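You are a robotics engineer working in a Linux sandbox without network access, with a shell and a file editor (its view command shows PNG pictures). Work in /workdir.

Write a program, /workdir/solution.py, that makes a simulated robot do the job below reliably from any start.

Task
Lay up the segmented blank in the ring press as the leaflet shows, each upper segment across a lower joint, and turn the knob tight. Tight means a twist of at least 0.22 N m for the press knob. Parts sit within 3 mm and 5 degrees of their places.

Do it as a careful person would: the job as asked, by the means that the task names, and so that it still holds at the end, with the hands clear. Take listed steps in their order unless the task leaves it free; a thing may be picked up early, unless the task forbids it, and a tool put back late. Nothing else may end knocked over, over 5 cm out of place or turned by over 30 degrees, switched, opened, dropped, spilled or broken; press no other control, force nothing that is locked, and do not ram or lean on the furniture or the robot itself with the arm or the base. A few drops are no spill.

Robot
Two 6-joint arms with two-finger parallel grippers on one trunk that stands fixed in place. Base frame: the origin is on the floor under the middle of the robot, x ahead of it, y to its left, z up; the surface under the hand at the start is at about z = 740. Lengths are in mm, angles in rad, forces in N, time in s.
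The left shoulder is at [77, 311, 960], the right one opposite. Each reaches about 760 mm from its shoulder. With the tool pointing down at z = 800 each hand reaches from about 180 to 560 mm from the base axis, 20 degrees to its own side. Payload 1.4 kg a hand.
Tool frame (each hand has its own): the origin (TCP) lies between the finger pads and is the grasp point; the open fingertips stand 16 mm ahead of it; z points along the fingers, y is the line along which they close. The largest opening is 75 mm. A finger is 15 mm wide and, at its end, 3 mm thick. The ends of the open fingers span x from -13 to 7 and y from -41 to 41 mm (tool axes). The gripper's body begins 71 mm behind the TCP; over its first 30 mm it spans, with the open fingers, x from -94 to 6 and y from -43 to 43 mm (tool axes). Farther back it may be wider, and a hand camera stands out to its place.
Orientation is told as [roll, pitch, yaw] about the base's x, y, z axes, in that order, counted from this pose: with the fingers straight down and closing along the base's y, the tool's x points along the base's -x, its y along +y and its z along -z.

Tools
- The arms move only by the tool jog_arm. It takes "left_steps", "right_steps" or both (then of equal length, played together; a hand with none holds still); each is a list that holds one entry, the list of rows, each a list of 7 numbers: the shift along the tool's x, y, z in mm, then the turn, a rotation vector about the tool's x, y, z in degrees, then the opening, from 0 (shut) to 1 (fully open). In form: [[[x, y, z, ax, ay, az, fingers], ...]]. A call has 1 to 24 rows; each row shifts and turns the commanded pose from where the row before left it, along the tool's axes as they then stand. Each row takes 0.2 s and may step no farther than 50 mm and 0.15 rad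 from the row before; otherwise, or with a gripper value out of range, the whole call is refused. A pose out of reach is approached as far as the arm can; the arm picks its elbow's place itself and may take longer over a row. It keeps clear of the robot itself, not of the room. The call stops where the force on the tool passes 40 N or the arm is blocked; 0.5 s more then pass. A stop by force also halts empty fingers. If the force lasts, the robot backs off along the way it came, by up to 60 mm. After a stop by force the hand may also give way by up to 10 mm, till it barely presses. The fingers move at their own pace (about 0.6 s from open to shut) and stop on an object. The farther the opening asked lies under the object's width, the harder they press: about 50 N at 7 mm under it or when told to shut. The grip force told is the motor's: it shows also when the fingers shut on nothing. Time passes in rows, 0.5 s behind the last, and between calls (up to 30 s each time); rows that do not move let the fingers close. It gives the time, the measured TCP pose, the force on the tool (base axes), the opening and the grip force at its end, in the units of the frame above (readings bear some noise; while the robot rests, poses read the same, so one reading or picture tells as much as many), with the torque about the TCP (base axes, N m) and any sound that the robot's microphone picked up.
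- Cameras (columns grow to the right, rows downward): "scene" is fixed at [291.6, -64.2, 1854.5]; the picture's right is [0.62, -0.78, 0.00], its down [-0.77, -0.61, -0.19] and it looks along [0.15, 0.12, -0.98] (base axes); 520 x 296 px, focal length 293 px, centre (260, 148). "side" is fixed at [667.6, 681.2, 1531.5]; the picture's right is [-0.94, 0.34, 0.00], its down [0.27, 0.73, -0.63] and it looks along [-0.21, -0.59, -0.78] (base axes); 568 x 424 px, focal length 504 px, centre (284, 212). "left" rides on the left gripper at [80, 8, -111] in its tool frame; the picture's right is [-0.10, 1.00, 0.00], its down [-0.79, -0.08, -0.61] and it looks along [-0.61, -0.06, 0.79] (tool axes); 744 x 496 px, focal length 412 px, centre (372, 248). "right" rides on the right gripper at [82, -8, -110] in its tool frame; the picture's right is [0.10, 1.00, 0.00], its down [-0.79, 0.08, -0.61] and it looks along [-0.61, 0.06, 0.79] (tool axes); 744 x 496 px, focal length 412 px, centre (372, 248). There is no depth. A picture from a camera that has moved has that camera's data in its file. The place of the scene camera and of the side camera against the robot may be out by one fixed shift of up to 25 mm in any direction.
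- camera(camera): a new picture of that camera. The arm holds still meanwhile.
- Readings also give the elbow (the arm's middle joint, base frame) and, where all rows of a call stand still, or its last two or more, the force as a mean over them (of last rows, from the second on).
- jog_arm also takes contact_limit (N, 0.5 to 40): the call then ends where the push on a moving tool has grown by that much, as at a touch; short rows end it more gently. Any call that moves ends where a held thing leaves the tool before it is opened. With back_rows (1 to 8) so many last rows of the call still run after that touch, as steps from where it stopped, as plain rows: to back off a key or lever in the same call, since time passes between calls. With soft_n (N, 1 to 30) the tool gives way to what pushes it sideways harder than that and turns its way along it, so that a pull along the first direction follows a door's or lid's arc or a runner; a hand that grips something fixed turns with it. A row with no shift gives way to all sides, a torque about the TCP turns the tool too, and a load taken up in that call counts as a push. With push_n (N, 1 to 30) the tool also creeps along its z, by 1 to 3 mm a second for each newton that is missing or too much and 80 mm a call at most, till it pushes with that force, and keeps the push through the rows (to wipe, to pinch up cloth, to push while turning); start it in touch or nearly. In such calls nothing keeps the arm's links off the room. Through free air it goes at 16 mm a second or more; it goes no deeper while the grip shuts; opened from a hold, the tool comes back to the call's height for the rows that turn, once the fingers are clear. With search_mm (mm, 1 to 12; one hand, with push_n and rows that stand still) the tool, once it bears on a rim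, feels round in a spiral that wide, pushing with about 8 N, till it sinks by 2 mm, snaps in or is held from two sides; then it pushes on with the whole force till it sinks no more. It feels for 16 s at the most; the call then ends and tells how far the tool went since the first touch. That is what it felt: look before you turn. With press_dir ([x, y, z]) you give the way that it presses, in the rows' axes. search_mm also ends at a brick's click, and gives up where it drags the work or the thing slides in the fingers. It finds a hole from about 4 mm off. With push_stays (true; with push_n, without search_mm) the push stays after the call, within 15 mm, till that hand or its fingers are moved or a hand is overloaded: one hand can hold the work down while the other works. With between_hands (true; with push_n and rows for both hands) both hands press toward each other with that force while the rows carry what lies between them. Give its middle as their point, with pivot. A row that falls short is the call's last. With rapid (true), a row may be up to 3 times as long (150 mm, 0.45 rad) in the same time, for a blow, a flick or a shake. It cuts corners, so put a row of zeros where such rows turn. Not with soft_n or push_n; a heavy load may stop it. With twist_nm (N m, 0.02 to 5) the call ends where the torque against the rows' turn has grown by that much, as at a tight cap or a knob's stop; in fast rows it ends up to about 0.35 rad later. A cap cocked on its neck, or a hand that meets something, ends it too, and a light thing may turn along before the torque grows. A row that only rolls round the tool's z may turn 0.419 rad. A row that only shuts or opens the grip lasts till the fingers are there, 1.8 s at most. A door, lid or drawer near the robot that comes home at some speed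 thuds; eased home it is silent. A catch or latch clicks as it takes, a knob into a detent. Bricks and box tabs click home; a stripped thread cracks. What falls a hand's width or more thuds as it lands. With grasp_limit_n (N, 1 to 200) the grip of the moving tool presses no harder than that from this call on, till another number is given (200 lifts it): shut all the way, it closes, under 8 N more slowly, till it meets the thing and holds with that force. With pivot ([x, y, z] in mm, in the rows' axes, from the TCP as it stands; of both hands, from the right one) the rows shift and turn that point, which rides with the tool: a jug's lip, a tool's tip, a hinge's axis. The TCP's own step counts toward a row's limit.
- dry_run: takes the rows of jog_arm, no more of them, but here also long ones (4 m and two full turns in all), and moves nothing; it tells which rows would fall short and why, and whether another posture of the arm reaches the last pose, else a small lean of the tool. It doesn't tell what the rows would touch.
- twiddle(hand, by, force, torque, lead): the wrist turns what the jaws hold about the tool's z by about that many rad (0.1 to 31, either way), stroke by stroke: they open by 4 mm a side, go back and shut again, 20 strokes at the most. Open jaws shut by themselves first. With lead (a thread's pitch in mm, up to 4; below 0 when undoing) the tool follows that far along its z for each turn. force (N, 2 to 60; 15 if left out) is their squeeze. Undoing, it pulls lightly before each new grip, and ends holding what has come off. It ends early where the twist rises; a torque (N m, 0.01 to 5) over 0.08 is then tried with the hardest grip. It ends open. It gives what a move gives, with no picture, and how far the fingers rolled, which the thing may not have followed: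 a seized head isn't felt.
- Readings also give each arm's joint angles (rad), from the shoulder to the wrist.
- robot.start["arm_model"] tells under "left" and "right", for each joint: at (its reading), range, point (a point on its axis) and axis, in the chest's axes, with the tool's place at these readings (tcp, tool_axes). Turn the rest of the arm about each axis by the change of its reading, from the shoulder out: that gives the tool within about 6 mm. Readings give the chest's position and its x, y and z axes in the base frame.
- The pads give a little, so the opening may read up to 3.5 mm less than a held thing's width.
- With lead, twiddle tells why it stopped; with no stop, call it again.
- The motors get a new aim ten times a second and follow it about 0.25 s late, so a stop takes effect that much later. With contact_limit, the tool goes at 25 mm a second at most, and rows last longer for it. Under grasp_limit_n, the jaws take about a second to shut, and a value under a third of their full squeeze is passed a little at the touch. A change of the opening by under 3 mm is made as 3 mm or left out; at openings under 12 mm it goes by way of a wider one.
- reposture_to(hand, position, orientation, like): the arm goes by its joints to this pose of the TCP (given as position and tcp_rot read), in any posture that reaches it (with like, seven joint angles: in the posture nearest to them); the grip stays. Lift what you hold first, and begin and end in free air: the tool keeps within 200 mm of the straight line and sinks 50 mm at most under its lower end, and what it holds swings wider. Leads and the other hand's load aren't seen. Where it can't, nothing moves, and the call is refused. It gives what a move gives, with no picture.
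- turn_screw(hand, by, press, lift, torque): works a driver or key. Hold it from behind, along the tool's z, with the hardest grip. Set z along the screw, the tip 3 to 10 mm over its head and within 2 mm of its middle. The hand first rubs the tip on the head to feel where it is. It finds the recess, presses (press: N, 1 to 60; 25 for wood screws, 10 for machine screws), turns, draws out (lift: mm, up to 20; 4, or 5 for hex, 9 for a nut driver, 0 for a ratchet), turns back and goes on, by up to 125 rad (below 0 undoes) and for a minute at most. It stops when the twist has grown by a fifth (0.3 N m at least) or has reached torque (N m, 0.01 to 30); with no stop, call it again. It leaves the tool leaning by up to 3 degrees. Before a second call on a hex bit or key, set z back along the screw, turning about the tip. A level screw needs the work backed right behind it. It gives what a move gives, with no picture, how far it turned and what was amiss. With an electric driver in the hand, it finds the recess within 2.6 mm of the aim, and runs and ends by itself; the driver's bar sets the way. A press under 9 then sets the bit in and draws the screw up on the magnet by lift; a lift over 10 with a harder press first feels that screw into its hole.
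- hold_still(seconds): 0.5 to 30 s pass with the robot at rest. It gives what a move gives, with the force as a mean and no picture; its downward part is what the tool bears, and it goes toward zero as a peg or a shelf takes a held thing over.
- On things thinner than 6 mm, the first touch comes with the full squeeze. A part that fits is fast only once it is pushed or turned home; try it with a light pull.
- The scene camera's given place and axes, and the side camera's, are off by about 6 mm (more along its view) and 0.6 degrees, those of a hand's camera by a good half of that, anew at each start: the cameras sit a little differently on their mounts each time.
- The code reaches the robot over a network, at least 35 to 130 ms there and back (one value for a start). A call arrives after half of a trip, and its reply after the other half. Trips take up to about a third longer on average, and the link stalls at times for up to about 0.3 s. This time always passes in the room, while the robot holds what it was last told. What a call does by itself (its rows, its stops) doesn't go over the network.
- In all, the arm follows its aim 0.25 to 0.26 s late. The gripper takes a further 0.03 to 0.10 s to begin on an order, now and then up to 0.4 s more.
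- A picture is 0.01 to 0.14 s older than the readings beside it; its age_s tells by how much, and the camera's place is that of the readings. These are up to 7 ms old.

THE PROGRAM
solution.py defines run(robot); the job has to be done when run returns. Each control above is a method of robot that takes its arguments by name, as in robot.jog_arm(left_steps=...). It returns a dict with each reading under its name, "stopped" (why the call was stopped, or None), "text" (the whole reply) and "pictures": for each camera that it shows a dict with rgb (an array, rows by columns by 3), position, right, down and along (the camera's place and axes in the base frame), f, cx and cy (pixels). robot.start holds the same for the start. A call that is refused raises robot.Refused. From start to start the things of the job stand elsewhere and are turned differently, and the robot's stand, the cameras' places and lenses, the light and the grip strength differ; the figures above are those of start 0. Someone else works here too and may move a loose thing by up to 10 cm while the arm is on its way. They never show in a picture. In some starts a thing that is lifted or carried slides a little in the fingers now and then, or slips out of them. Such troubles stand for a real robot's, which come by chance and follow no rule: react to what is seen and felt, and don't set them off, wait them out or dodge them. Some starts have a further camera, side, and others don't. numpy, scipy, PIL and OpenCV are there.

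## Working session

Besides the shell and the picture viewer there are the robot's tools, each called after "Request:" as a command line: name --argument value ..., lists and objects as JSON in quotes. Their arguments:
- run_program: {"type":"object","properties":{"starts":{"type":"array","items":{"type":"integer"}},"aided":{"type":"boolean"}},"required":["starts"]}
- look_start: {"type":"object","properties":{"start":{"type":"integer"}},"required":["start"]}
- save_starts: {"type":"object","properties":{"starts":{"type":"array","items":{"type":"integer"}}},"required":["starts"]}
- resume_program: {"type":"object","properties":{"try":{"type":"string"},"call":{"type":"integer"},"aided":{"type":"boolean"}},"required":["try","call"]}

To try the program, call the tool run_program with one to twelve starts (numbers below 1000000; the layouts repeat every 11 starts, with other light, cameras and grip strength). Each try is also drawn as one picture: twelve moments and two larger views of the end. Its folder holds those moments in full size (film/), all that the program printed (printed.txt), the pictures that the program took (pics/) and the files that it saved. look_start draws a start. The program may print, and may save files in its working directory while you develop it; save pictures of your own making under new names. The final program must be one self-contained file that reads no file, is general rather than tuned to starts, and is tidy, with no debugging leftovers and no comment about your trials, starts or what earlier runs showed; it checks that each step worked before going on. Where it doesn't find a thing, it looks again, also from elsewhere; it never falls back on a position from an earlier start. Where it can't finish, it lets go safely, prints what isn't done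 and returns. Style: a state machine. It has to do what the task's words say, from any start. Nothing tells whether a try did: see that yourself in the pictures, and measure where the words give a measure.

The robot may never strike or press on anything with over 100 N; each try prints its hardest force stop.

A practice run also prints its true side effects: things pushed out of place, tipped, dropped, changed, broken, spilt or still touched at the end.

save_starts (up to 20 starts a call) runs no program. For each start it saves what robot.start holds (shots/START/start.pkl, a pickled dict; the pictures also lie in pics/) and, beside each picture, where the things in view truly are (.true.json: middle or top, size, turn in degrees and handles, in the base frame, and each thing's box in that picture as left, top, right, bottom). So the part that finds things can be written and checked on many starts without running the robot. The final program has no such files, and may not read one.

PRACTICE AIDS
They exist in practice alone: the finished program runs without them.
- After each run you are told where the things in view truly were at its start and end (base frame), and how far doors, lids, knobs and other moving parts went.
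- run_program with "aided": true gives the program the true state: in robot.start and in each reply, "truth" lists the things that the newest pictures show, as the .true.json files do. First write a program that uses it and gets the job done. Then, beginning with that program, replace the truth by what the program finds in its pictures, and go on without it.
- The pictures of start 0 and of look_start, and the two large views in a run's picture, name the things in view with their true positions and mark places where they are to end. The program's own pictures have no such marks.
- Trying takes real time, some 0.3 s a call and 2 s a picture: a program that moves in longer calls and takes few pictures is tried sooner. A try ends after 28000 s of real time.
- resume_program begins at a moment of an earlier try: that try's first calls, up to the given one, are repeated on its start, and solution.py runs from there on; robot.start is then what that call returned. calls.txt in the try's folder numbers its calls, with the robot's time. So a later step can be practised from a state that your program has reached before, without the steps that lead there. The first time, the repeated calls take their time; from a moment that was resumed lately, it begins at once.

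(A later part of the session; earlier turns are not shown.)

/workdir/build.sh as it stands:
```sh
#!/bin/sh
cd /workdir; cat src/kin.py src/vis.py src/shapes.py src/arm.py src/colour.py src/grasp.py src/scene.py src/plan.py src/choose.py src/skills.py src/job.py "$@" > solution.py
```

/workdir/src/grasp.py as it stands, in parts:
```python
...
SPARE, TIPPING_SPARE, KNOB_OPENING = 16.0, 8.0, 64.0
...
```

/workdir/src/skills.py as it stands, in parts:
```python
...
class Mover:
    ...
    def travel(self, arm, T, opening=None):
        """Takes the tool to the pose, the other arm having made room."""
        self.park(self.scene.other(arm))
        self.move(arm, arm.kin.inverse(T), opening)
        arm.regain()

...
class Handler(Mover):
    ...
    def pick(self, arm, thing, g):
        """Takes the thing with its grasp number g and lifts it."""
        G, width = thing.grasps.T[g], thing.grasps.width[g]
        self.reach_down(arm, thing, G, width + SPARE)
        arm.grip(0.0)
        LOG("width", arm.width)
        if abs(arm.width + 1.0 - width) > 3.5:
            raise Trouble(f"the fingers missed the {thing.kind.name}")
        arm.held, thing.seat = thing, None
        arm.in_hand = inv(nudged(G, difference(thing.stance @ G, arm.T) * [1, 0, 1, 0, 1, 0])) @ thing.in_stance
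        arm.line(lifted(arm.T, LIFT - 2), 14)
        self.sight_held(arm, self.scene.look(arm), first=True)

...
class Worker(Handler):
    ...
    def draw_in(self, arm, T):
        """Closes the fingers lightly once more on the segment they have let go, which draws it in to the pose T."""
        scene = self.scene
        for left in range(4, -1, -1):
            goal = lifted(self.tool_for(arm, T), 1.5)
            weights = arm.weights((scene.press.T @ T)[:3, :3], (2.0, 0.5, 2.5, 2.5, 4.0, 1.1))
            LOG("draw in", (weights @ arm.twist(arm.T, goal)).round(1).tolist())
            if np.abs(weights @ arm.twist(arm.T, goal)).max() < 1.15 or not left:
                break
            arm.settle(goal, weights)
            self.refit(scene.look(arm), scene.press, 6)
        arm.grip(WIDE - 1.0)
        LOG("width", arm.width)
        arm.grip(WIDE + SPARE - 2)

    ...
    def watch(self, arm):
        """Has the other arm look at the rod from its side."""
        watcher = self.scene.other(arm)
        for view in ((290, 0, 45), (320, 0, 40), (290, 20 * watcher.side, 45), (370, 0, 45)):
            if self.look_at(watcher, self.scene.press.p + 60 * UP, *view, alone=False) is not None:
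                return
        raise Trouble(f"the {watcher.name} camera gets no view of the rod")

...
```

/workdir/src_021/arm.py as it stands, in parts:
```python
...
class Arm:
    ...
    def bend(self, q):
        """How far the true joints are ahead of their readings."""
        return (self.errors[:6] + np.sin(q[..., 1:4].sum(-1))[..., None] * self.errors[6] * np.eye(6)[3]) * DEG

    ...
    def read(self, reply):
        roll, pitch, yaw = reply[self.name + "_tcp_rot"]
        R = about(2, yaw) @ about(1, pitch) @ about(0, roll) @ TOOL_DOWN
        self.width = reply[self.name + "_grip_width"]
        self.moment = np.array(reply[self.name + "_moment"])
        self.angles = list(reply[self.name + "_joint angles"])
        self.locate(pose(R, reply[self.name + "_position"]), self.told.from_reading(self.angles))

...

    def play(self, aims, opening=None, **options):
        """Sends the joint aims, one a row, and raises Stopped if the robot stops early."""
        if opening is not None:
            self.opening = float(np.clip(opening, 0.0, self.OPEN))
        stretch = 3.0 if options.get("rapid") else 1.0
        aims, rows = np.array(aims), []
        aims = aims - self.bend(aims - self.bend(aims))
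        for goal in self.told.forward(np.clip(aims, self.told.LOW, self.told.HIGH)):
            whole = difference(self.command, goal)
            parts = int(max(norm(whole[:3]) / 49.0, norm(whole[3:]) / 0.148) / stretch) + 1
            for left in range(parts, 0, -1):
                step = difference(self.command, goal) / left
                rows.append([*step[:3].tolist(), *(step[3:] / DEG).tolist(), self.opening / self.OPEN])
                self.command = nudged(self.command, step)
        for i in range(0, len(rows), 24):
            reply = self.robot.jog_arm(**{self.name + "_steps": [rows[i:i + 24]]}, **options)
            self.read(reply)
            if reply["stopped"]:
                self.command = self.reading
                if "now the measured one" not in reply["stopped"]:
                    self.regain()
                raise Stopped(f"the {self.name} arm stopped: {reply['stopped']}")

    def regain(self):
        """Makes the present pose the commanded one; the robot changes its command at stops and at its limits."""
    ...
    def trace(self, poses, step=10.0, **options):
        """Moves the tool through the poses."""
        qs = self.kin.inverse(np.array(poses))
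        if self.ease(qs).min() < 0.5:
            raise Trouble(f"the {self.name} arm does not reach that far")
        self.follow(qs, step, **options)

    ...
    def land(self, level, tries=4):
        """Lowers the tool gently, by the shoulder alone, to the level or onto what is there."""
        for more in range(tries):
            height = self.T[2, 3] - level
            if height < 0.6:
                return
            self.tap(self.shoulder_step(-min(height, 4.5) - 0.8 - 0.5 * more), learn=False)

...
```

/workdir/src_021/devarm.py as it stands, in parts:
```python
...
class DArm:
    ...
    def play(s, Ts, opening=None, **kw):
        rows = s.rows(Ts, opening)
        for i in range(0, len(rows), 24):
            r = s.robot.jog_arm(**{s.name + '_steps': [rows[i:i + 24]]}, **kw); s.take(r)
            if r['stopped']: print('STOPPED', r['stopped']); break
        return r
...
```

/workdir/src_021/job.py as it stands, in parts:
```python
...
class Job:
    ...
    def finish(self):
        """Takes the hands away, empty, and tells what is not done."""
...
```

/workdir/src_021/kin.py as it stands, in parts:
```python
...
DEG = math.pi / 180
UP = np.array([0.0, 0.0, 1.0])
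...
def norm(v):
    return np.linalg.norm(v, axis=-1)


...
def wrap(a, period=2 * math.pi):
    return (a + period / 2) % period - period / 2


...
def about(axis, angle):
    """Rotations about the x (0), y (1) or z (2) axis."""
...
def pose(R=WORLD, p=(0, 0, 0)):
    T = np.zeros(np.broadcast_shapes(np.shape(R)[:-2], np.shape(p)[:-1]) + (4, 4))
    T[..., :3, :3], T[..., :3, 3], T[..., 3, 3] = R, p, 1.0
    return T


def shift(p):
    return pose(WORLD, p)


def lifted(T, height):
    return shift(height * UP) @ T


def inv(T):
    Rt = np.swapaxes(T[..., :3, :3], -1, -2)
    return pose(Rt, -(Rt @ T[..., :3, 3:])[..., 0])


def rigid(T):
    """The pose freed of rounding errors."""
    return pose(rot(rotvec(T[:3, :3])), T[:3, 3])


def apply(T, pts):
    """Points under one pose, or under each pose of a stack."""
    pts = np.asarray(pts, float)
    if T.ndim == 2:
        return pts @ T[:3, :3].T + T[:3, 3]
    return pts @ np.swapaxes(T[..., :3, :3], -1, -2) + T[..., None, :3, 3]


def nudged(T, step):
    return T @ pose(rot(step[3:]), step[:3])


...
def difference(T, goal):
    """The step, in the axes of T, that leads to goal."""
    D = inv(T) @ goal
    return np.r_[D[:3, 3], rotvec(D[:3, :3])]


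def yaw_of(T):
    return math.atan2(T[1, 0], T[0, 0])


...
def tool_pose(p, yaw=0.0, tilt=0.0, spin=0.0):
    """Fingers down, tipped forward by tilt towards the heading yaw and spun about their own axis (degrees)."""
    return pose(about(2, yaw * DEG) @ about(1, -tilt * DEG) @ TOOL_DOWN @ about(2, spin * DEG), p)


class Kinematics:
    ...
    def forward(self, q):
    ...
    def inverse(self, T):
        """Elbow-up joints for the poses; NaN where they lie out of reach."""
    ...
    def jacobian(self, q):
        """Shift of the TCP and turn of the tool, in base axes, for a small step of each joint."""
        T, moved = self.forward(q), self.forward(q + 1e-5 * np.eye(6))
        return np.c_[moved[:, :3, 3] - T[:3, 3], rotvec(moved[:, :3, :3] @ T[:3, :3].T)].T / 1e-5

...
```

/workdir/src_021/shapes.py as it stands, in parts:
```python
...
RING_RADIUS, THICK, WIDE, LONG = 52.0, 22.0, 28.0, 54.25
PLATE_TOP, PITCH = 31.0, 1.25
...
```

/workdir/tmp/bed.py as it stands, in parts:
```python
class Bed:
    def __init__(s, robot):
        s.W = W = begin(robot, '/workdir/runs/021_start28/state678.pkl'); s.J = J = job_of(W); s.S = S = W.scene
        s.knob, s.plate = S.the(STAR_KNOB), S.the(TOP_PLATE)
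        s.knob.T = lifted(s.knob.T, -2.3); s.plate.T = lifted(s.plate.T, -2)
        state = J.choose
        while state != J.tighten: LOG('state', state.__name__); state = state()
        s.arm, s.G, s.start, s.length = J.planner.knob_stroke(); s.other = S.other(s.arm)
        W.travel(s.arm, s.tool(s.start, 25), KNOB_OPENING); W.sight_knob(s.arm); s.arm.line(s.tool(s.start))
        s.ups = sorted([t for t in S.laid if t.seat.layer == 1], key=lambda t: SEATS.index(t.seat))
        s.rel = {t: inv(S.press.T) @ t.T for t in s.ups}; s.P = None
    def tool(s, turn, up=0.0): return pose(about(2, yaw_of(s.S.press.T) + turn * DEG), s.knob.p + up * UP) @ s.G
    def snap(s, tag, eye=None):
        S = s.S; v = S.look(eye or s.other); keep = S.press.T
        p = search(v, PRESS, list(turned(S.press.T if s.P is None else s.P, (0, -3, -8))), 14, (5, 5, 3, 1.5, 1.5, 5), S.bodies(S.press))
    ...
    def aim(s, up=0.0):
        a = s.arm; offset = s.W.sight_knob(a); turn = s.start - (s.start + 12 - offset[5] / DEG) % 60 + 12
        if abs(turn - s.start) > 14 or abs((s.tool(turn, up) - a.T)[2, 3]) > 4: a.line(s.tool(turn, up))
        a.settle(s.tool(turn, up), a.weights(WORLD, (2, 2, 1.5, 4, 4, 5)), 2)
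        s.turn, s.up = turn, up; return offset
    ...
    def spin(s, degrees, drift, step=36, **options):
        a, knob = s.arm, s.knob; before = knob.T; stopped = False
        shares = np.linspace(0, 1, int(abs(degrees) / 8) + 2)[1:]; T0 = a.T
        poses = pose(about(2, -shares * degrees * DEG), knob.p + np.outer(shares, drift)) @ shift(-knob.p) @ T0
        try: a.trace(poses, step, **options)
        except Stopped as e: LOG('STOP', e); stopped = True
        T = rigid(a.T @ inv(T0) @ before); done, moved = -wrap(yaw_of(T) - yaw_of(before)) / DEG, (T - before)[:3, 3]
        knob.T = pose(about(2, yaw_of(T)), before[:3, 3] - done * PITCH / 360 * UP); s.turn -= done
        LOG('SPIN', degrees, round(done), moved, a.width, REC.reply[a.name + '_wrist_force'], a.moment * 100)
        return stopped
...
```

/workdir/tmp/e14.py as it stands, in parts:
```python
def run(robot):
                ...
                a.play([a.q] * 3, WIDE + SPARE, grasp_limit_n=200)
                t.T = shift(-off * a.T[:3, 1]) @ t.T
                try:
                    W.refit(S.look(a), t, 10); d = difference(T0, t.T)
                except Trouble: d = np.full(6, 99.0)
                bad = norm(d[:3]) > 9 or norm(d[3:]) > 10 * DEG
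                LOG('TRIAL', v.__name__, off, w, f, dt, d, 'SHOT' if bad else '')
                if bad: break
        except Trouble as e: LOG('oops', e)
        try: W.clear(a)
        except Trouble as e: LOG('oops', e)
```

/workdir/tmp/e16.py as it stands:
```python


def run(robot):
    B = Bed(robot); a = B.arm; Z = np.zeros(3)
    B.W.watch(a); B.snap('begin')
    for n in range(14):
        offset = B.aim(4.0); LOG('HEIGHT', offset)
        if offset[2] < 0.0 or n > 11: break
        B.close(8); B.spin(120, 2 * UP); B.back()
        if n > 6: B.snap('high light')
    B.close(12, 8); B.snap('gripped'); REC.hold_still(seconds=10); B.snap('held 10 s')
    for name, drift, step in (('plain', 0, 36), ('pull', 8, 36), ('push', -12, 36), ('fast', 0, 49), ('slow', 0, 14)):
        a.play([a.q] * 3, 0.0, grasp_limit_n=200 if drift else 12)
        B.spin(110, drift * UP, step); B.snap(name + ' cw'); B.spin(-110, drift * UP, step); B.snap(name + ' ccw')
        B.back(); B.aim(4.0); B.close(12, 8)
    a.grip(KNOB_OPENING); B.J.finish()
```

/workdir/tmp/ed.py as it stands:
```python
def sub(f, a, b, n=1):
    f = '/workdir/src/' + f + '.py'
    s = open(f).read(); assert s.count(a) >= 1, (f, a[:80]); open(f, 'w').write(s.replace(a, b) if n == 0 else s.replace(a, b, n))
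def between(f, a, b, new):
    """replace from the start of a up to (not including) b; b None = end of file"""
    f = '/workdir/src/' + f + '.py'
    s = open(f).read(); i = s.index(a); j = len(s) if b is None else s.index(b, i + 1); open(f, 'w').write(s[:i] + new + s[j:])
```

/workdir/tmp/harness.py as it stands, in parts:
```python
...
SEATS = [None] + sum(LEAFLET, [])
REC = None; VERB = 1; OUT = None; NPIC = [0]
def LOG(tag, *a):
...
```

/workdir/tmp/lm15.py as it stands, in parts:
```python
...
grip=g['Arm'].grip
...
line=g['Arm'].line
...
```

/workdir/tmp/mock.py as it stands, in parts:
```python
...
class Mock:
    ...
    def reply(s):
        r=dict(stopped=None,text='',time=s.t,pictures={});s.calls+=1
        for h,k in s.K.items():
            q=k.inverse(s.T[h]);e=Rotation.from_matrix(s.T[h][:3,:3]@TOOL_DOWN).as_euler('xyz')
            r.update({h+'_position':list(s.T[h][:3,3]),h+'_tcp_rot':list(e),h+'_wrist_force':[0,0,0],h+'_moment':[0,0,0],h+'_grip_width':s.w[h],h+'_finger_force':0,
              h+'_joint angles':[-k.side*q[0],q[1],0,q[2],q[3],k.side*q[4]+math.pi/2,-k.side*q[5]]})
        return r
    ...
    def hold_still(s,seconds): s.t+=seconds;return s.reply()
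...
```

Request:
resume_program --try "021_start28" --call 678

```text
start 28: the program crashed; ended at 1275 s after 95 calls; force stops 0; side effects: blank knob is still touched; picture: runs/024_start28/film.png
truly, at the start (base frame, mm): ring press middle [570.0, 50.0, 796.0], turned -90.0 degrees; walnut segment middle [432.0, -53.0, 760.0], turned 119.0 degrees; walnut segment middle [455.0, 205.0, 760.0], turned -90.0 degrees; walnut segment middle [369.0, 340.0, 751.0], turned 147.0 degrees; walnut segment middle [403.0, 448.0, 757.0], turned 128.0 degrees; walnut segment middle [428.0, 130.0, 760.0], turned -31.0 degrees; walnut segment middle [357.0, 35.0, 751.0], turned -109.0 degrees; walnut segment middle [434.0, -214.0, 760.0], turned 118.0 degrees; walnut segment middle [493.0, -369.0, 755.0], turned 21.0 degrees; maple segment middle [714.0, 235.0, 760.0], turned -118.0 degrees; maple segment middle [620.0, 257.0, 760.0], turned 149.0 degrees; maple segment middle [544.0, 280.0, 760.0], turned -27.0 degrees; maple segment middle [579.0, 347.0, 760.0], turned -97.0 degrees; padauk segment middle [671.0, -130.0, 760.0], turned 88.0 degrees; padauk segment middle [706.0, 47.0, 760.0], turned 164.0 degrees; padauk segment middle [527.0, -153.0, 760.0], turned -101.0 degrees
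truly, at the end (base frame, mm): ring press middle [501.0, 58.0, 796.0], turned -92.0 degrees; walnut segment middle [464.0, 21.0, 772.0], turned 133.0 degrees; walnut segment middle [539.0, 94.0, 772.0], turned -46.0 degrees; walnut segment middle [449.0, 60.0, 772.0], turned 88.0 degrees; walnut segment middle [466.0, 96.0, 772.0], turned 43.0 degrees; walnut segment middle [503.0, 110.0, 772.0], turned -2.0 degrees; walnut segment middle [537.0, 21.0, 772.0], turned -136.0 degrees; walnut segment middle [501.0, 6.0, 772.0], turned 179.0 degrees; maple segment middle [451.0, 39.0, 794.0], turned 110.0 degrees; maple segment middle [483.0, 107.0, 794.0], turned 21.0 degrees; maple segment middle [520.0, 10.0, 794.0], turned -159.0 degrees; padauk segment middle [523.0, 106.0, 794.0], turned -25.0 degrees; padauk segment middle [453.0, 79.0, 794.0], turned 66.0 degrees; padauk segment middle [479.0, 10.0, 794.0], turned 157.0 degrees; press plate middle [502.0, 58.0, 820.0], turned 116.0 degrees; press knob middle [501.0, 58.0, 850.0], turned -78.0 degrees
Traceback (most recent call last):
  File "solution.py", line 2618, in run
    B.close(8); B.spin(120, 2 * UP); B.back()
                ~~~~~~^^^^^^^^^^^^^
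  File "solution.py", line 2602, in spin
    try: a.trace(poses, step, **options)
         ~~~~~~~^^^^^^^^^^^^^^^^^^^^^^^^
  File "solution.py", line 704, in trace
    raise Trouble(f"the {self.name} arm does not reach that far")
<run_path>.Trouble: the left arm does not reach that far
```

```bash
cd /workdir; grep -E "SNAP|SPIN|HEIGHT|STOP|KNOB" runs/024_start28/log.txt | cut -c1-150
```

```text
[696 1110s] KNOB [ 1.7  0.4 -1.5 -0.2 -0.8  1.6]
[697 1115s] KNOB [  2.6   0.4  -3.9  -0.6  -0.7 -57.6]
[698 1117s] KNOB rise [-0.7 -0.3  1.3]
[708 1134s] SNAP begin 0.88 [505.4  57.8] -0.91 11:-0.1,1.6 12:-0.7,0.3 14:-0.0,0.5 15:0.0,1.0
[710 1137s] HEIGHT [  0.4   0.3   4.8   0.    0.  -26.1]
[713 1144s] SPIN 120 120 [-1.3  2.9 -3.4] 36.90 [-5.7, 1.1, 0.5] [ 5. -9.  1.]
[718 1154s] HEIGHT [   0.4    0.3    4.4   -0.    -0.  -143.4]
[721 1163s] SPIN 120 120 [-1.   0.6 -0.9] 36.30 [2.8, -1.4, -1.0] [ 5. 10.  1.]
[725 1172s] HEIGHT [ 0.4  0.3  3.9  0.   0.  96.4]
[728 1179s] SPIN 120 120 [ 0.7  2.2 -3.9] 37.00 [-0.5, -0.1, 0.0] [9. 0. 4.]
[732 1186s] HEIGHT [  0.3   0.2   3.5   0.    0.  -22.2]
[735 1194s] SPIN 120 120 [-0.6  2.8 -3.6] 37.20 [2.5, -0.4, -0.1] [6. 7. 2.]
[739 1201s] HEIGHT [   0.4    0.3    3.1   -0.    -0.  -140. ]
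[742 1209s] SPIN 120 120 [-1.   0.1 -1.6] 36.90 [-7.0, 1.4, 0.4] [-2. -7.  4.]
[747 1218s] HEIGHT [ 0.4  0.3  2.7  0.   0.  99. ]
[750 1225s] SPIN 120 120 [-0.1  1.6 -5.3] 37.60 [2.0, -1.2, 0.0] [4. 2. 5.]
[755 1235s] HEIGHT [  0.3   0.2   2.3   0.    0.  -20.7]
[758 1242s] SPIN 120 120 [ 2.1  2.5 -4.4] 37.40 [2.4, -0.9, -0.3] [7. 9. 6.]
[762 1250s] HEIGHT [   0.2    0.1    2.    -0.    -0.  -138.8]
[765 1258s] SPIN 120 120 [-0.3  3.2 -3.6] 37.80 [-4.0, 0.3, 0.2] [ 5. -4.  6.]
[768 1264s] SNAP high light 0.87 [505.5  57.6] -1.57 11:-0.0,1.6 12:-0.7,0.1 14:-0.1,0.6 15:-0.3,0.8
[772 1274s] HEIGHT [  0.5   0.3   1.4   0.    0.  103.2]
```

```bash
cd /workdir && python3 - <<'EOF'
s=open('tmp/bed.py').read()
s=s.replace("        a, knob = s.arm, s.knob; before = knob.T; stopped = False\n","        a, knob = s.arm, s.knob; before = knob.T; stopped = False; degrees = min(degrees, s.turn - s.start + s.length - 2)\n")
s=s.replace("except Stopped as e","except Trouble as e")
open('tmp/bed.py','w').write(s)
s=open('tmp/e16.py').read()
s=s.replace("B.spin(110, drift * UP, step); B.snap(name + ' cw'); B.spin(-110, drift * UP, step)","B.spin(100, drift * UP, step); B.snap(name + ' cw'); B.spin(-100, drift * UP, step)").replace('B.spin(120, 2 * UP)','B.spin(120, 4 * UP)')
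open('tmp/e16.py','w').write(s)
EOF
./build.sh tmp/harness.py tmp/bed.py tmp/e16.py && python3 tmp/lm15.py 15 2>&1 | tail -1
```

```text
66 27 175.7999999999999
```

Request:
resume_program --try "021_start28" --call 678

```text
start 28: the program ran to its end; ended at 1491 s after 194 calls; force stops 0; side effects: none; picture: runs/025_start28/film.png
truly, at the start (base frame, mm): ring press middle [570.0, 50.0, 796.0], turned -90.0 degrees; walnut segment middle [432.0, -53.0, 760.0], turned 119.0 degrees; walnut segment middle [455.0, 205.0, 760.0], turned -90.0 degrees; walnut segment middle [369.0, 340.0, 751.0], turned 147.0 degrees; walnut segment middle [403.0, 448.0, 757.0], turned 128.0 degrees; walnut segment middle [428.0, 130.0, 760.0], turned -31.0 degrees; walnut segment middle [357.0, 35.0, 751.0], turned -109.0 degrees; walnut segment middle [434.0, -214.0, 760.0], turned 118.0 degrees; walnut segment middle [493.0, -369.0, 755.0], turned 21.0 degrees; maple segment middle [714.0, 235.0, 760.0], turned -118.0 degrees; maple segment middle [620.0, 257.0, 760.0], turned 149.0 degrees; maple segment middle [544.0, 280.0, 760.0], turned -27.0 degrees; maple segment middle [579.0, 347.0, 760.0], turned -97.0 degrees; padauk segment middle [671.0, -130.0, 760.0], turned 88.0 degrees; padauk segment middle [706.0, 47.0, 760.0], turned 164.0 degrees; padauk segment middle [527.0, -153.0, 760.0], turned -101.0 degrees
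truly, at the end (base frame, mm): ring press middle [488.0, 72.0, 796.0], turned -95.0 degrees; walnut segment middle [528.0, 106.0, 772.0], turned -50.0 degrees; walnut segment middle [455.0, 113.0, 772.0], turned 40.0 degrees; walnut segment middle [493.0, 125.0, 772.0], turned -5.0 degrees; maple segment middle [552.0, 85.0, 794.0], turned -77.0 degrees; maple segment middle [431.0, 45.0, 794.0], turned 112.0 degrees; maple segment middle [473.0, 123.0, 794.0], turned 17.0 degrees; maple segment middle [504.0, 23.0, 794.0], turned -163.0 degrees; padauk segment middle [520.0, 121.0, 794.0], turned -30.0 degrees; padauk segment middle [432.0, 97.0, 794.0], turned 62.0 degrees; padauk segment middle [463.0, 21.0, 794.0], turned 157.0 degrees; press plate middle [488.0, 73.0, 820.0], turned 112.0 degrees; press knob middle [488.0, 72.0, 848.0], turned -114.0 degrees; buffing cloth middle [378.0, -509.0, 759.0], its own corners [[266.0, -533.0, 741.0], [373.0, -530.0, 741.0], [501.0, -431.0, 741.0], [359.0, -564.0, 762.0]], 20% lying open; birch glue caul middle [680.0, -500.0, 749.0], turned -90.0 degrees
Not done: the work took too many steps. Not laid: nothing. The knob is not known to be tight.
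```

```bash
cd /workdir; grep -E "SNAP|SPIN|HEIGHT|STOP" runs/025_start28/log.txt | cut -c1-150 | tail -n +16
```

```text
[765 1256s] HEIGHT [   1.1    0.2    1.9   -0.    -0.  -138.2]
[768 1264s] SPIN 120 120 [-1.7  0.7 -4.1] 36.50 [-2.6, -0.2, -0.3] [ 5. -4.  5.]
[771 1270s] SNAP high light 0.89 [502.6  61.6] -4.85 11:-0.0,1.8 12:-0.1,0.1 14:-0.1,0.9 15:0.4,0.9
[774 1278s] HEIGHT [  1.    0.2   1.5   0.    0.  103.9]
[776 1284s] SPIN 71.95 72 [ 0.8  0.3 -0. ] 36.70 [-4.7, 0.2, 0.5] [ 2. -2.  5.]
[779 1290s] SNAP high light 0.88 [502.5  61.5] -4.90 11:0.0,1.8 12:0.1,0.0 14:-0.2,0.9 15:0.2,1.0
[781 1292s] HEIGHT [ 1.   0.1  1.2  0.   0.  34.6]
[784 1299s] SPIN 120 120 [-1.8  2.2 -4.6] 36.90 [-0.5, -0.7, 0.9] [ 8. -3.  6.]
[787 1305s] SNAP high light 0.89 [501.1  62.9] -6.01 11:-0.5,1.8 12:0.2,0.0 14:-0.2,0.2 15:0.1,1.0
[790 1309s] HEIGHT [  1.1   0.2   0.7   0.    0.  -84.2]
[793 1316s] SPIN 120 120 [-1.   1.2 -3.9] 37.00 [0.7, -1.5, 0.1] [ 5. -2.  5.]
[796 1322s] SNAP high light 0.87 [499.9  63.9] -6.95 11:-0.9,2.3 12:0.2,0.0 14:-0.6,0.4 15:0.0,1.0
[799 1326s] HEIGHT [  1.    0.2   0.3   0.    0.  157.9]
[802 1333s] SPIN 120 120 [-0.3  3.1 -5.1] 36.70 [3.1, -1.9, -0.7] [  3. -12.  12.]
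[805 1340s] SNAP high light 0.84 [497.7  67.2] -9.71 11:-1.7,2.7 12:-0.1,0.1 14:-0.6,-1.0 15:-0.0,1.3
[809 1346s] HEIGHT [ 1.2  0.3 -0.2  0.   0.  39.8]
[811 1348s] SNAP gripped 0.87 [497.8  67.1] -9.71 11:-1.8,2.8 12:-0.2,-0.1 14:-0.7,-0.5 15:0.1,1.2
[813 1359s] SNAP held 10 s 0.86 [497.8  67.2] -9.71 11:-3.1,3.6 12:-0.2,-0.0 14:-0.6,2.2 15:-0.6,1.9
[815 1365s] SPIN 100 100 [-1.4  0.6 -0.7] 35.90 [5.8, -3.4, 1.8] [19. 11.  4.]
[816 1365s] SNAP plain cw 0.85 [497.7  67.2] -9.66 11:-3.9,4.4 12:-0.1,-0.0 14:-0.5,2.2 15:-0.7,2.5
[817 1370s] SPIN -100 -99 [-0.1  0.7  0.7] 35.90 [-1.9, 1.4, -0.3] [17.  9. -7.]
[818 1370s] SNAP plain ccw 0.85 [497.8  67.3] -9.70 11:-4.5,4.9 12:-0.1,0.0 14:-0.4,1.9 15:-0.9,2.9
[825 1383s] SPIN 100 100 [ 1.1  5.9 -0.1] 35.50 [-2.3, 0.1, -3.5] [-17. -24.   9.]
[826 1383s] SNAP pull cw 0.87 [500.4  75. ] -15.26 11:-5.3,5.8 12:0.1,0.2 14:-0.7,2.0 15:-1.1,3.7
[827 1388s] SPIN -100 -99 [-2.4  1.4  0.8] 35.50 [0.1, 0.1, -3.0] [10. 15.  1.]
[828 1388s] SNAP pull ccw 0.32 [489.  71.] -15.76
[836 1407s] SPIN 71.48 72 [ 0.5 -2.3 -0.9] 35.30 [6.5, -1.9, 6.1] [23.  4.  3.]
[837 1407s] SNAP push cw 0.51 [488.7  66.8] -10.38 11:-5.9,7.0 12:-0.2,-0.2 14:-0.6,3.6 15:-3.5,5.6
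[838 1412s] SPIN -100 -99 [-1.   0.3  0.4] 35.30 [-3.8, 2.8, 4.8] [12. 45. -9.]
[839 1412s] SNAP push ccw 0.84 [492.7  72.3] -5.20 11:-6.6,8.1 12:0.1,0.1 14:-0.9,6.1 15:-3.3,4.7
[846 1429s] SPIN 86.89 86 [-1.  -0.6 -0.8] 36.10 [5.1, -2.6, 2.0] [17. 26. 11.]
[847 1429s] SNAP fast cw 0.84 [492.7  72.4] -5.22 11:-7.3,8.7 12:0.2,0.2 14:-1.4,6.5 15:-1.7,5.1
[848 1434s] SPIN -100 -99 [-0.3  0.5  0.7] 36.10 [1.0, -1.0, 0.5] [20.  5.  0.]
[849 1434s] SNAP fast ccw 0.84 [492.7  72.4] -5.15 11:-7.8,9.1 12:0.3,0.1 14:-1.8,7.0 15:-1.2,5.3
[858 1457s] SPIN 100 100 [-0.4 -1.1 -0.8] 35.90 [2.4, -1.8, 1.1] [ 9. 11.  1.]
[859 1457s] SNAP slow cw 0.85 [492.8  72.3] -5.22 11:-8.6,10.2 12:0.4,0.1 14:-2.7,7.7 15:-1.2,5.8
[861 1468s] SPIN -100 -99 [-1.1 -0.5  0.7] 35.90 [1.4, -1.8, 2.0] [ 4. 20. -6.]
[862 1468s] SNAP slow ccw 0.84 [493.   72.4] -5.21 11:-9.0,10.9 12:0.5,0.1 14:-3.3,9.4 15:-1.2,6.0
```

```bash
cd /workdir/tmp && cat > p23.py <<'EOF'
from ed import *
between('arm', '    def play(self, aims', '        for i in range(0, len(rows), 24):', '''    def play(self, aims, opening=None, **options):
        """Sends the joint aims, one a row, with one opening or one for each; raises Stopped if the robot stops early."""
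        openings = np.clip(np.broadcast_to(self.opening if opening is None else opening, len(aims)), 0.0, self.OPEN)
        stretch = 3.0 if options.get("rapid") else 1.0
        aims, rows = np.array(aims), []
        aims = aims - self.bend(aims - self.bend(aims))
        for goal, self.opening in zip(self.told.forward(np.clip(aims, self.told.LOW, self.told.HIGH)), openings.tolist()):
            whole = difference(self.command, goal)
            parts = int(max(norm(whole[:3]) / 49.0, norm(whole[3:]) / 0.148) / stretch) + 1
            for left in range(parts, 0, -1):
                step = difference(self.command, goal) / left
                rows.append([*step[:3].tolist(), *(step[3:] / DEG).tolist(), self.opening / self.OPEN])
                self.command = nudged(self.command, step)
''')
sub('skills', '''        arm.grip(WIDE - 1.0)
        LOG("width", arm.width)
''', '''        arm.grip(0.0)
        LOG("width", arm.width)
''')
sub('skills', 'Closes the fingers lightly once more', 'Closes the fingers once more')
EOF
python3 p23.py; python3 - <<'EOF'
s=open('bed.py').read()
s=s.replace("""        state = J.choose
""","""        s.ups = sorted([t for t in S.laid if t.seat.layer == 1], key=lambda t: SEATS.index(t.seat))
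        s.rel = {t: inv(S.press.T) @ t.T for t in s.ups}; s.P = None
    def knob_on(s):
        W, J, S = s.W, s.J, s.S; state = J.choose
""").replace("""        s.ups = sorted([t for t in S.laid if t.seat.layer == 1], key=lambda t: SEATS.index(t.seat))
        s.rel = {t: inv(S.press.T) @ t.T for t in s.ups}; s.P = None
    def tool""","    def tool")
open('bed.py','w').write(s)
EOF
cat > e17.py <<'EOF'


def run(robot):
    B = Bed(robot); W, S = B.W, B.S; a, B.other = S.arms
    T = tool_pose((0, 0, 0), -25, 25); spot = S.press.p + (-12, 38, 64)
    low = apply(T, [(x, 0, 16.5) for x in (-6.5, 6.5)]); T = shift(spot - low[low[:, 2].argmin()]) @ T
    W.travel(a, lifted(T, 45), 0.0); W.watch(a); B.snap('begin')
    a.line(lifted(T, 4), 8); a.land(T[2, 3] - 4, 3); LOG('SNAP touch', (a.T - T)[:3, 3]); B.snap('touched')
    q = a.q; Jq = a.kin.jacobian(q)[:3] / 1000
    for F in (4, 12, 24):
        lead = Jq.T @ (-F * UP) / np.array([80, 80, 80, 10, 10, 10.])
        a.play([q + 0.5 * lead, q + lead, q + lead]); B.snap(f'pressed {F}')
        REC.hold_still(seconds=12); LOG('SNAP force', REC.reply['left_wrist_force'], (a.T - T)[:3, 3]); B.snap(f'held {F}')
    a.play([q + 0.5 * lead, q, q]); a.line(lifted(T, 45)); B.snap('off'); a.regain()
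    B.knob_on(); a = B.arm; W.watch(a); B.P = None; B.snap('knob on')
    def whirl(degrees, pace, hold, **options):
        knob = B.knob; before, T0, q0 = knob.T, a.T, a.q; degrees = min(degrees, B.turn - B.start + B.length - 2)
        n = int(degrees / pace + 2.2); w = np.minimum(np.minimum(np.arange(n) + 1, n - np.arange(n)) * 0.4, 1.0); at = np.cumsum(w) / w.sum() * degrees
        path = a.kin.inverse(pose(about(2, -at * DEG), knob.p) @ shift(-knob.p) @ T0)
        moves = np.diff(path, axis=0, prepend=[q0]); ways = np.sign(moves) * (np.abs(moves) > 0.03 * DEG)
        aims = path + ways * np.where(ways > 0, a.lead[1], a.lead[0]); t0 = REC.t
        try: a.play([*aims, aims[-1], path[-1]], [hold] * (n + 1) + [56], rapid=True, **options)
        except Stopped as e: LOG('STOP', e); a.grip(56)
        T = rigid(a.T @ inv(T0) @ before); done, moved = -wrap(yaw_of(T) - yaw_of(before)) / DEG, (T - before)[:3, 3]
        knob.T = pose(about(2, yaw_of(T)), before[:3, 3] - done * PITCH / 360 * UP); B.turn -= done
        LOG('SPIN', pace, hold, n, REC.t - t0, round(done), moved, a.width)
        a.trace([B.tool(t, B.up) for t in np.linspace(B.turn, B.start, 12)[1:]], 48)
    a.grip(56)
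    for n in range(15):
        offset = B.aim(2.0); LOG('HEIGHT', offset)
        if offset[2] < -1.0: break
        whirl(120, (12, 18, 22)[min(n // 3, 2)], (38.5, 38.5, 0)[n % 3] if n < 9 else 38.5)
        if n > 7 or n % 3 == 2: B.snap('whirl')
    a.grip(KNOB_OPENING); B.J.finish()
EOF
cd .. && ./build.sh tmp/harness.py tmp/bed.py tmp/e17.py && python3 tmp/lm15.py 15 2>&1 | tail -3; grep -E "SNAP|SPIN" /tmp/mock/x/log.txt | cut -c1-100 | sed -n '2,5p;14,16p'; grep -n "def tool_pose" -A12 src/kin.py
```

```text
Not done: the work took too many steps. Not laid: nothing. The knob is not known to be tight.
51 24 151.19999999999996
[688 18s] SNAP touch [-2.4  1.2 -5.3]
[689 18s] SNAP touched 0.90 [505.2  55.5] 0.31 9:0.1,0.4 10:0.2,0.8 11:0.3,1.3 12:-0.8,-0.2 13:-1.8,
[691 19s] SNAP pressed 4 0.90 [505.2  55.5] 0.31 9:0.1,0.4 10:0.2,0.8 11:0.3,1.3 12:-0.8,-0.2 13:-1.
[692 31s] SNAP force [0, 0, 0] [-14.7   7.1 -20.4]
[733 106s] SNAP knob on 0.90 [505.2  55.5] 0.31 9:0.1,0.4 10:0.2,0.8 11:0.3,1.3 12:-0.8,-0.2 13:-1.8
[737 112s] SPIN 12 38.50 12 3.40 120 [-0.  0. -0.] 56.00
[740 120s] SPIN 12 38.50 12 3.40 120 [-0.  0. -0.] 56.00
106:def tool_pose(p, yaw=0.0, tilt=0.0, spin=0.0):
107-    """Fingers down, tipped forward by tilt towards the heading yaw and spun about their own axis (degrees)."""
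108-    return pose(about(2, yaw * DEG) @ about(1, -tilt * DEG) @ TOOL_DOWN @ about(2, spin * DEG), p)
109-
110-
111-class Kinematics:
112-    """One arm; its joints are azimuth, shoulder, elbow, wrist pitch, wrist lean and roll."""
113-    SHOULDER, UPPER, FORE, WRIST, STRAIGHT = 20.0, 264.0, 252.2, 74.0, 0.240
114-    TCP = np.array([44.0, 0.0, 166.3])
115-    LOW = np.array([-2.5, -1.535, 0.33, -1.535, -1.535, -2.059])
116-    HIGH = np.array([2.5, 2.059, 3.054, 1.535, 1.535, 2.059])
117-
118-    def __init__(self, side):
```

```bash
cd /workdir && ls && ls runs | tail -8 && cat tmp/e17.py && cat tmp/bed.py
```

```text
build.sh
pics
runs
shots
solution.py
src
src_015
src_016
src_017
src_018
src_020
src_021
start0
tmp
022_start27
022_start30
022_start31
022_start33
022_start34
023_start28
024_start28
025_start28


def run(robot):
    B = Bed(robot); W, S = B.W, B.S; a, B.other = S.arms
    T = tool_pose((0, 0, 0), -25, 25); spot = S.press.p + (-12, 38, 64)
    low = apply(T, [(x, 0, 16.5) for x in (-6.5, 6.5)]); T = shift(spot - low[low[:, 2].argmin()]) @ T
    W.travel(a, lifted(T, 45), 0.0); W.watch(a); B.snap('begin')
    a.line(lifted(T, 4), 8); a.land(T[2, 3] - 4, 3); LOG('SNAP touch', (a.T - T)[:3, 3]); B.snap('touched')
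    q = a.q; Jq = a.kin.jacobian(q)[:3] / 1000
    for F in (4, 12, 24):
        lead = Jq.T @ (-F * UP) / np.array([80, 80, 80, 10, 10, 10.])
        a.play([q + 0.5 * lead, q + lead, q + lead]); B.snap(f'pressed {F}')
        REC.hold_still(seconds=12); LOG('SNAP force', REC.reply['left_wrist_force'], (a.T - T)[:3, 3]); B.snap(f'held {F}')
    a.play([q + 0.5 * lead, q, q]); a.line(lifted(T, 45)); B.snap('off'); a.regain()
    B.knob_on(); a = B.arm; W.watch(a); B.P = None; B.snap('knob on')
    def whirl(degrees, pace, hold, **options):
        knob = B.knob; before, T0, q0 = knob.T, a.T, a.q; degrees = min(degrees, B.turn - B.start + B.length - 2)
        n = int(degrees / pace + 2.2); w = np.minimum(np.minimum(np.arange(n) + 1, n - np.arange(n)) * 0.4, 1.0); at = np.cumsum(w) / w.sum() * degrees
        path = a.kin.inverse(pose(about(2, -at * DEG), knob.p) @ shift(-knob.p) @ T0)
        moves = np.diff(path, axis=0, prepend=[q0]); ways = np.sign(moves) * (np.abs(moves) > 0.03 * DEG)
        aims = path + ways * np.where(ways > 0, a.lead[1], a.lead[0]); t0 = REC.t
        try: a.play([*aims, aims[-1], path[-1]], [hold] * (n + 1) + [56], rapid=True, **options)
        except Stopped as e: LOG('STOP', e); a.grip(56)
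        T = rigid(a.T @ inv(T0) @ before); done, moved = -wrap(yaw_of(T) - yaw_of(before)) / DEG, (T - before)[:3, 3]
        knob.T = pose(about(2, yaw_of(T)), before[:3, 3] - done * PITCH / 360 * UP); B.turn -= done
        LOG('SPIN', pace, hold, n, REC.t - t0, round(done), moved, a.width)
        a.trace([B.tool(t, B.up) for t in np.linspace(B.turn, B.start, 12)[1:]], 48)
    a.grip(56)
    for n in range(15):
        offset = B.aim(2.0); LOG('HEIGHT', offset)
        if offset[2] < -1.0: break
        whirl(120, (12, 18, 22)[min(n // 3, 2)], (38.5, 38.5, 0)[n % 3] if n < 9 else 38.5)
        if n > 7 or n % 3 == 2: B.snap('whirl')
    a.grip(KNOB_OPENING); B.J.finish()


class Bed:
    def __init__(s, robot):
        s.W = W = begin(robot, '/workdir/runs/021_start28/state678.pkl'); s.J = J = job_of(W); s.S = S = W.scene
        s.knob, s.plate = S.the(STAR_KNOB), S.the(TOP_PLATE)
        s.knob.T = lifted(s.knob.T, -2.3); s.plate.T = lifted(s.plate.T, -2)
        s.ups = sorted([t for t in S.laid if t.seat.layer == 1], key=lambda t: SEATS.index(t.seat))
        s.rel = {t: inv(S.press.T) @ t.T for t in s.ups}; s.P = None
    def knob_on(s):
        W, J, S = s.W, s.J, s.S; state = J.choose
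        while state != J.tighten: LOG('state', state.__name__); state = state()
        s.arm, s.G, s.start, s.length = J.planner.knob_stroke(); s.other = S.other(s.arm)
        W.travel(s.arm, s.tool(s.start, 25), KNOB_OPENING); W.sight_knob(s.arm); s.arm.line(s.tool(s.start))
    def tool(s, turn, up=0.0): return pose(about(2, yaw_of(s.S.press.T) + turn * DEG), s.knob.p + up * UP) @ s.G
    def snap(s, tag, eye=None):
        S = s.S; v = S.look(eye or s.other); keep = S.press.T
        p = search(v, PRESS, list(turned(S.press.T if s.P is None else s.P, (0, -3, -8))), 14, (5, 5, 3, 1.5, 1.5, 5), S.bodies(S.press))
        s.P = p.T; S.move_press(p.T); out = []
        for t in s.ups: t.T = p.T @ s.rel[t]
        for t in s.ups:
            ax = (p.T @ t.seat.T)[:3, :3]
            r = max((refine(v, SEGMENT, t.T @ shift((0, d, 0)), (1, 2, .1, .1, .1, 2), S.bodies(t), ax, reaches=(4, 3, 2.2, 1.6)) for d in (0, 1.5, 3)), key=lambda f: f.quality)
            if r.quality > .5 and r.seen > .1:
                t.T = r.T; s.rel[t] = rigid(inv(p.T) @ r.T); out.append('%d:%.1f,%.1f' % (SEATS.index(t.seat), *difference(p.T @ t.seat.T, r.T)[:2]))
        LOG('SNAP', tag, p.quality, p.T[:2, 3], yaw_of(p.T) / DEG, *out)
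        S.move_press(pose(about(2, yaw_of(p.T)), keep[:3, 3]))
    def aim(s, up=0.0):
        a = s.arm; offset = s.W.sight_knob(a); turn = s.start - (s.start + 12 - offset[5] / DEG) % 60 + 12
        if abs(turn - s.start) > 14 or abs((s.tool(turn, up) - a.T)[2, 3]) > 4: a.line(s.tool(turn, up))
        a.settle(s.tool(turn, up), a.weights(WORLD, (2, 2, 1.5, 4, 4, 5)), 2)
        s.turn, s.up = turn, up; return offset
    def close(s, limit, rows=3): s.arm.play([s.arm.q] * rows, 0.0, grasp_limit_n=limit)
    def spin(s, degrees, drift, step=36, **options):
        a, knob = s.arm, s.knob; before = knob.T; stopped = False; degrees = min(degrees, s.turn - s.start + s.length - 2)
        shares = np.linspace(0, 1, int(abs(degrees) / 8) + 2)[1:]; T0 = a.T
        poses = pose(about(2, -shares * degrees * DEG), knob.p + np.outer(shares, drift)) @ shift(-knob.p) @ T0
        try: a.trace(poses, step, **options)
        except Trouble as e: LOG('STOP', e); stopped = True
        T = rigid(a.T @ inv(T0) @ before); done, moved = -wrap(yaw_of(T) - yaw_of(before)) / DEG, (T - before)[:3, 3]
        knob.T = pose(about(2, yaw_of(T)), before[:3, 3] - done * PITCH / 360 * UP); s.turn -= done
        LOG('SPIN', degrees, round(done), moved, a.width, REC.reply[a.name + '_wrist_force'], a.moment * 100)
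        return stopped
    def back(s):
        s.arm.grip(KNOB_OPENING); s.arm.trace([s.tool(t, s.up) for t in np.linspace(s.turn, s.start, 12)[1:]], 48)
```

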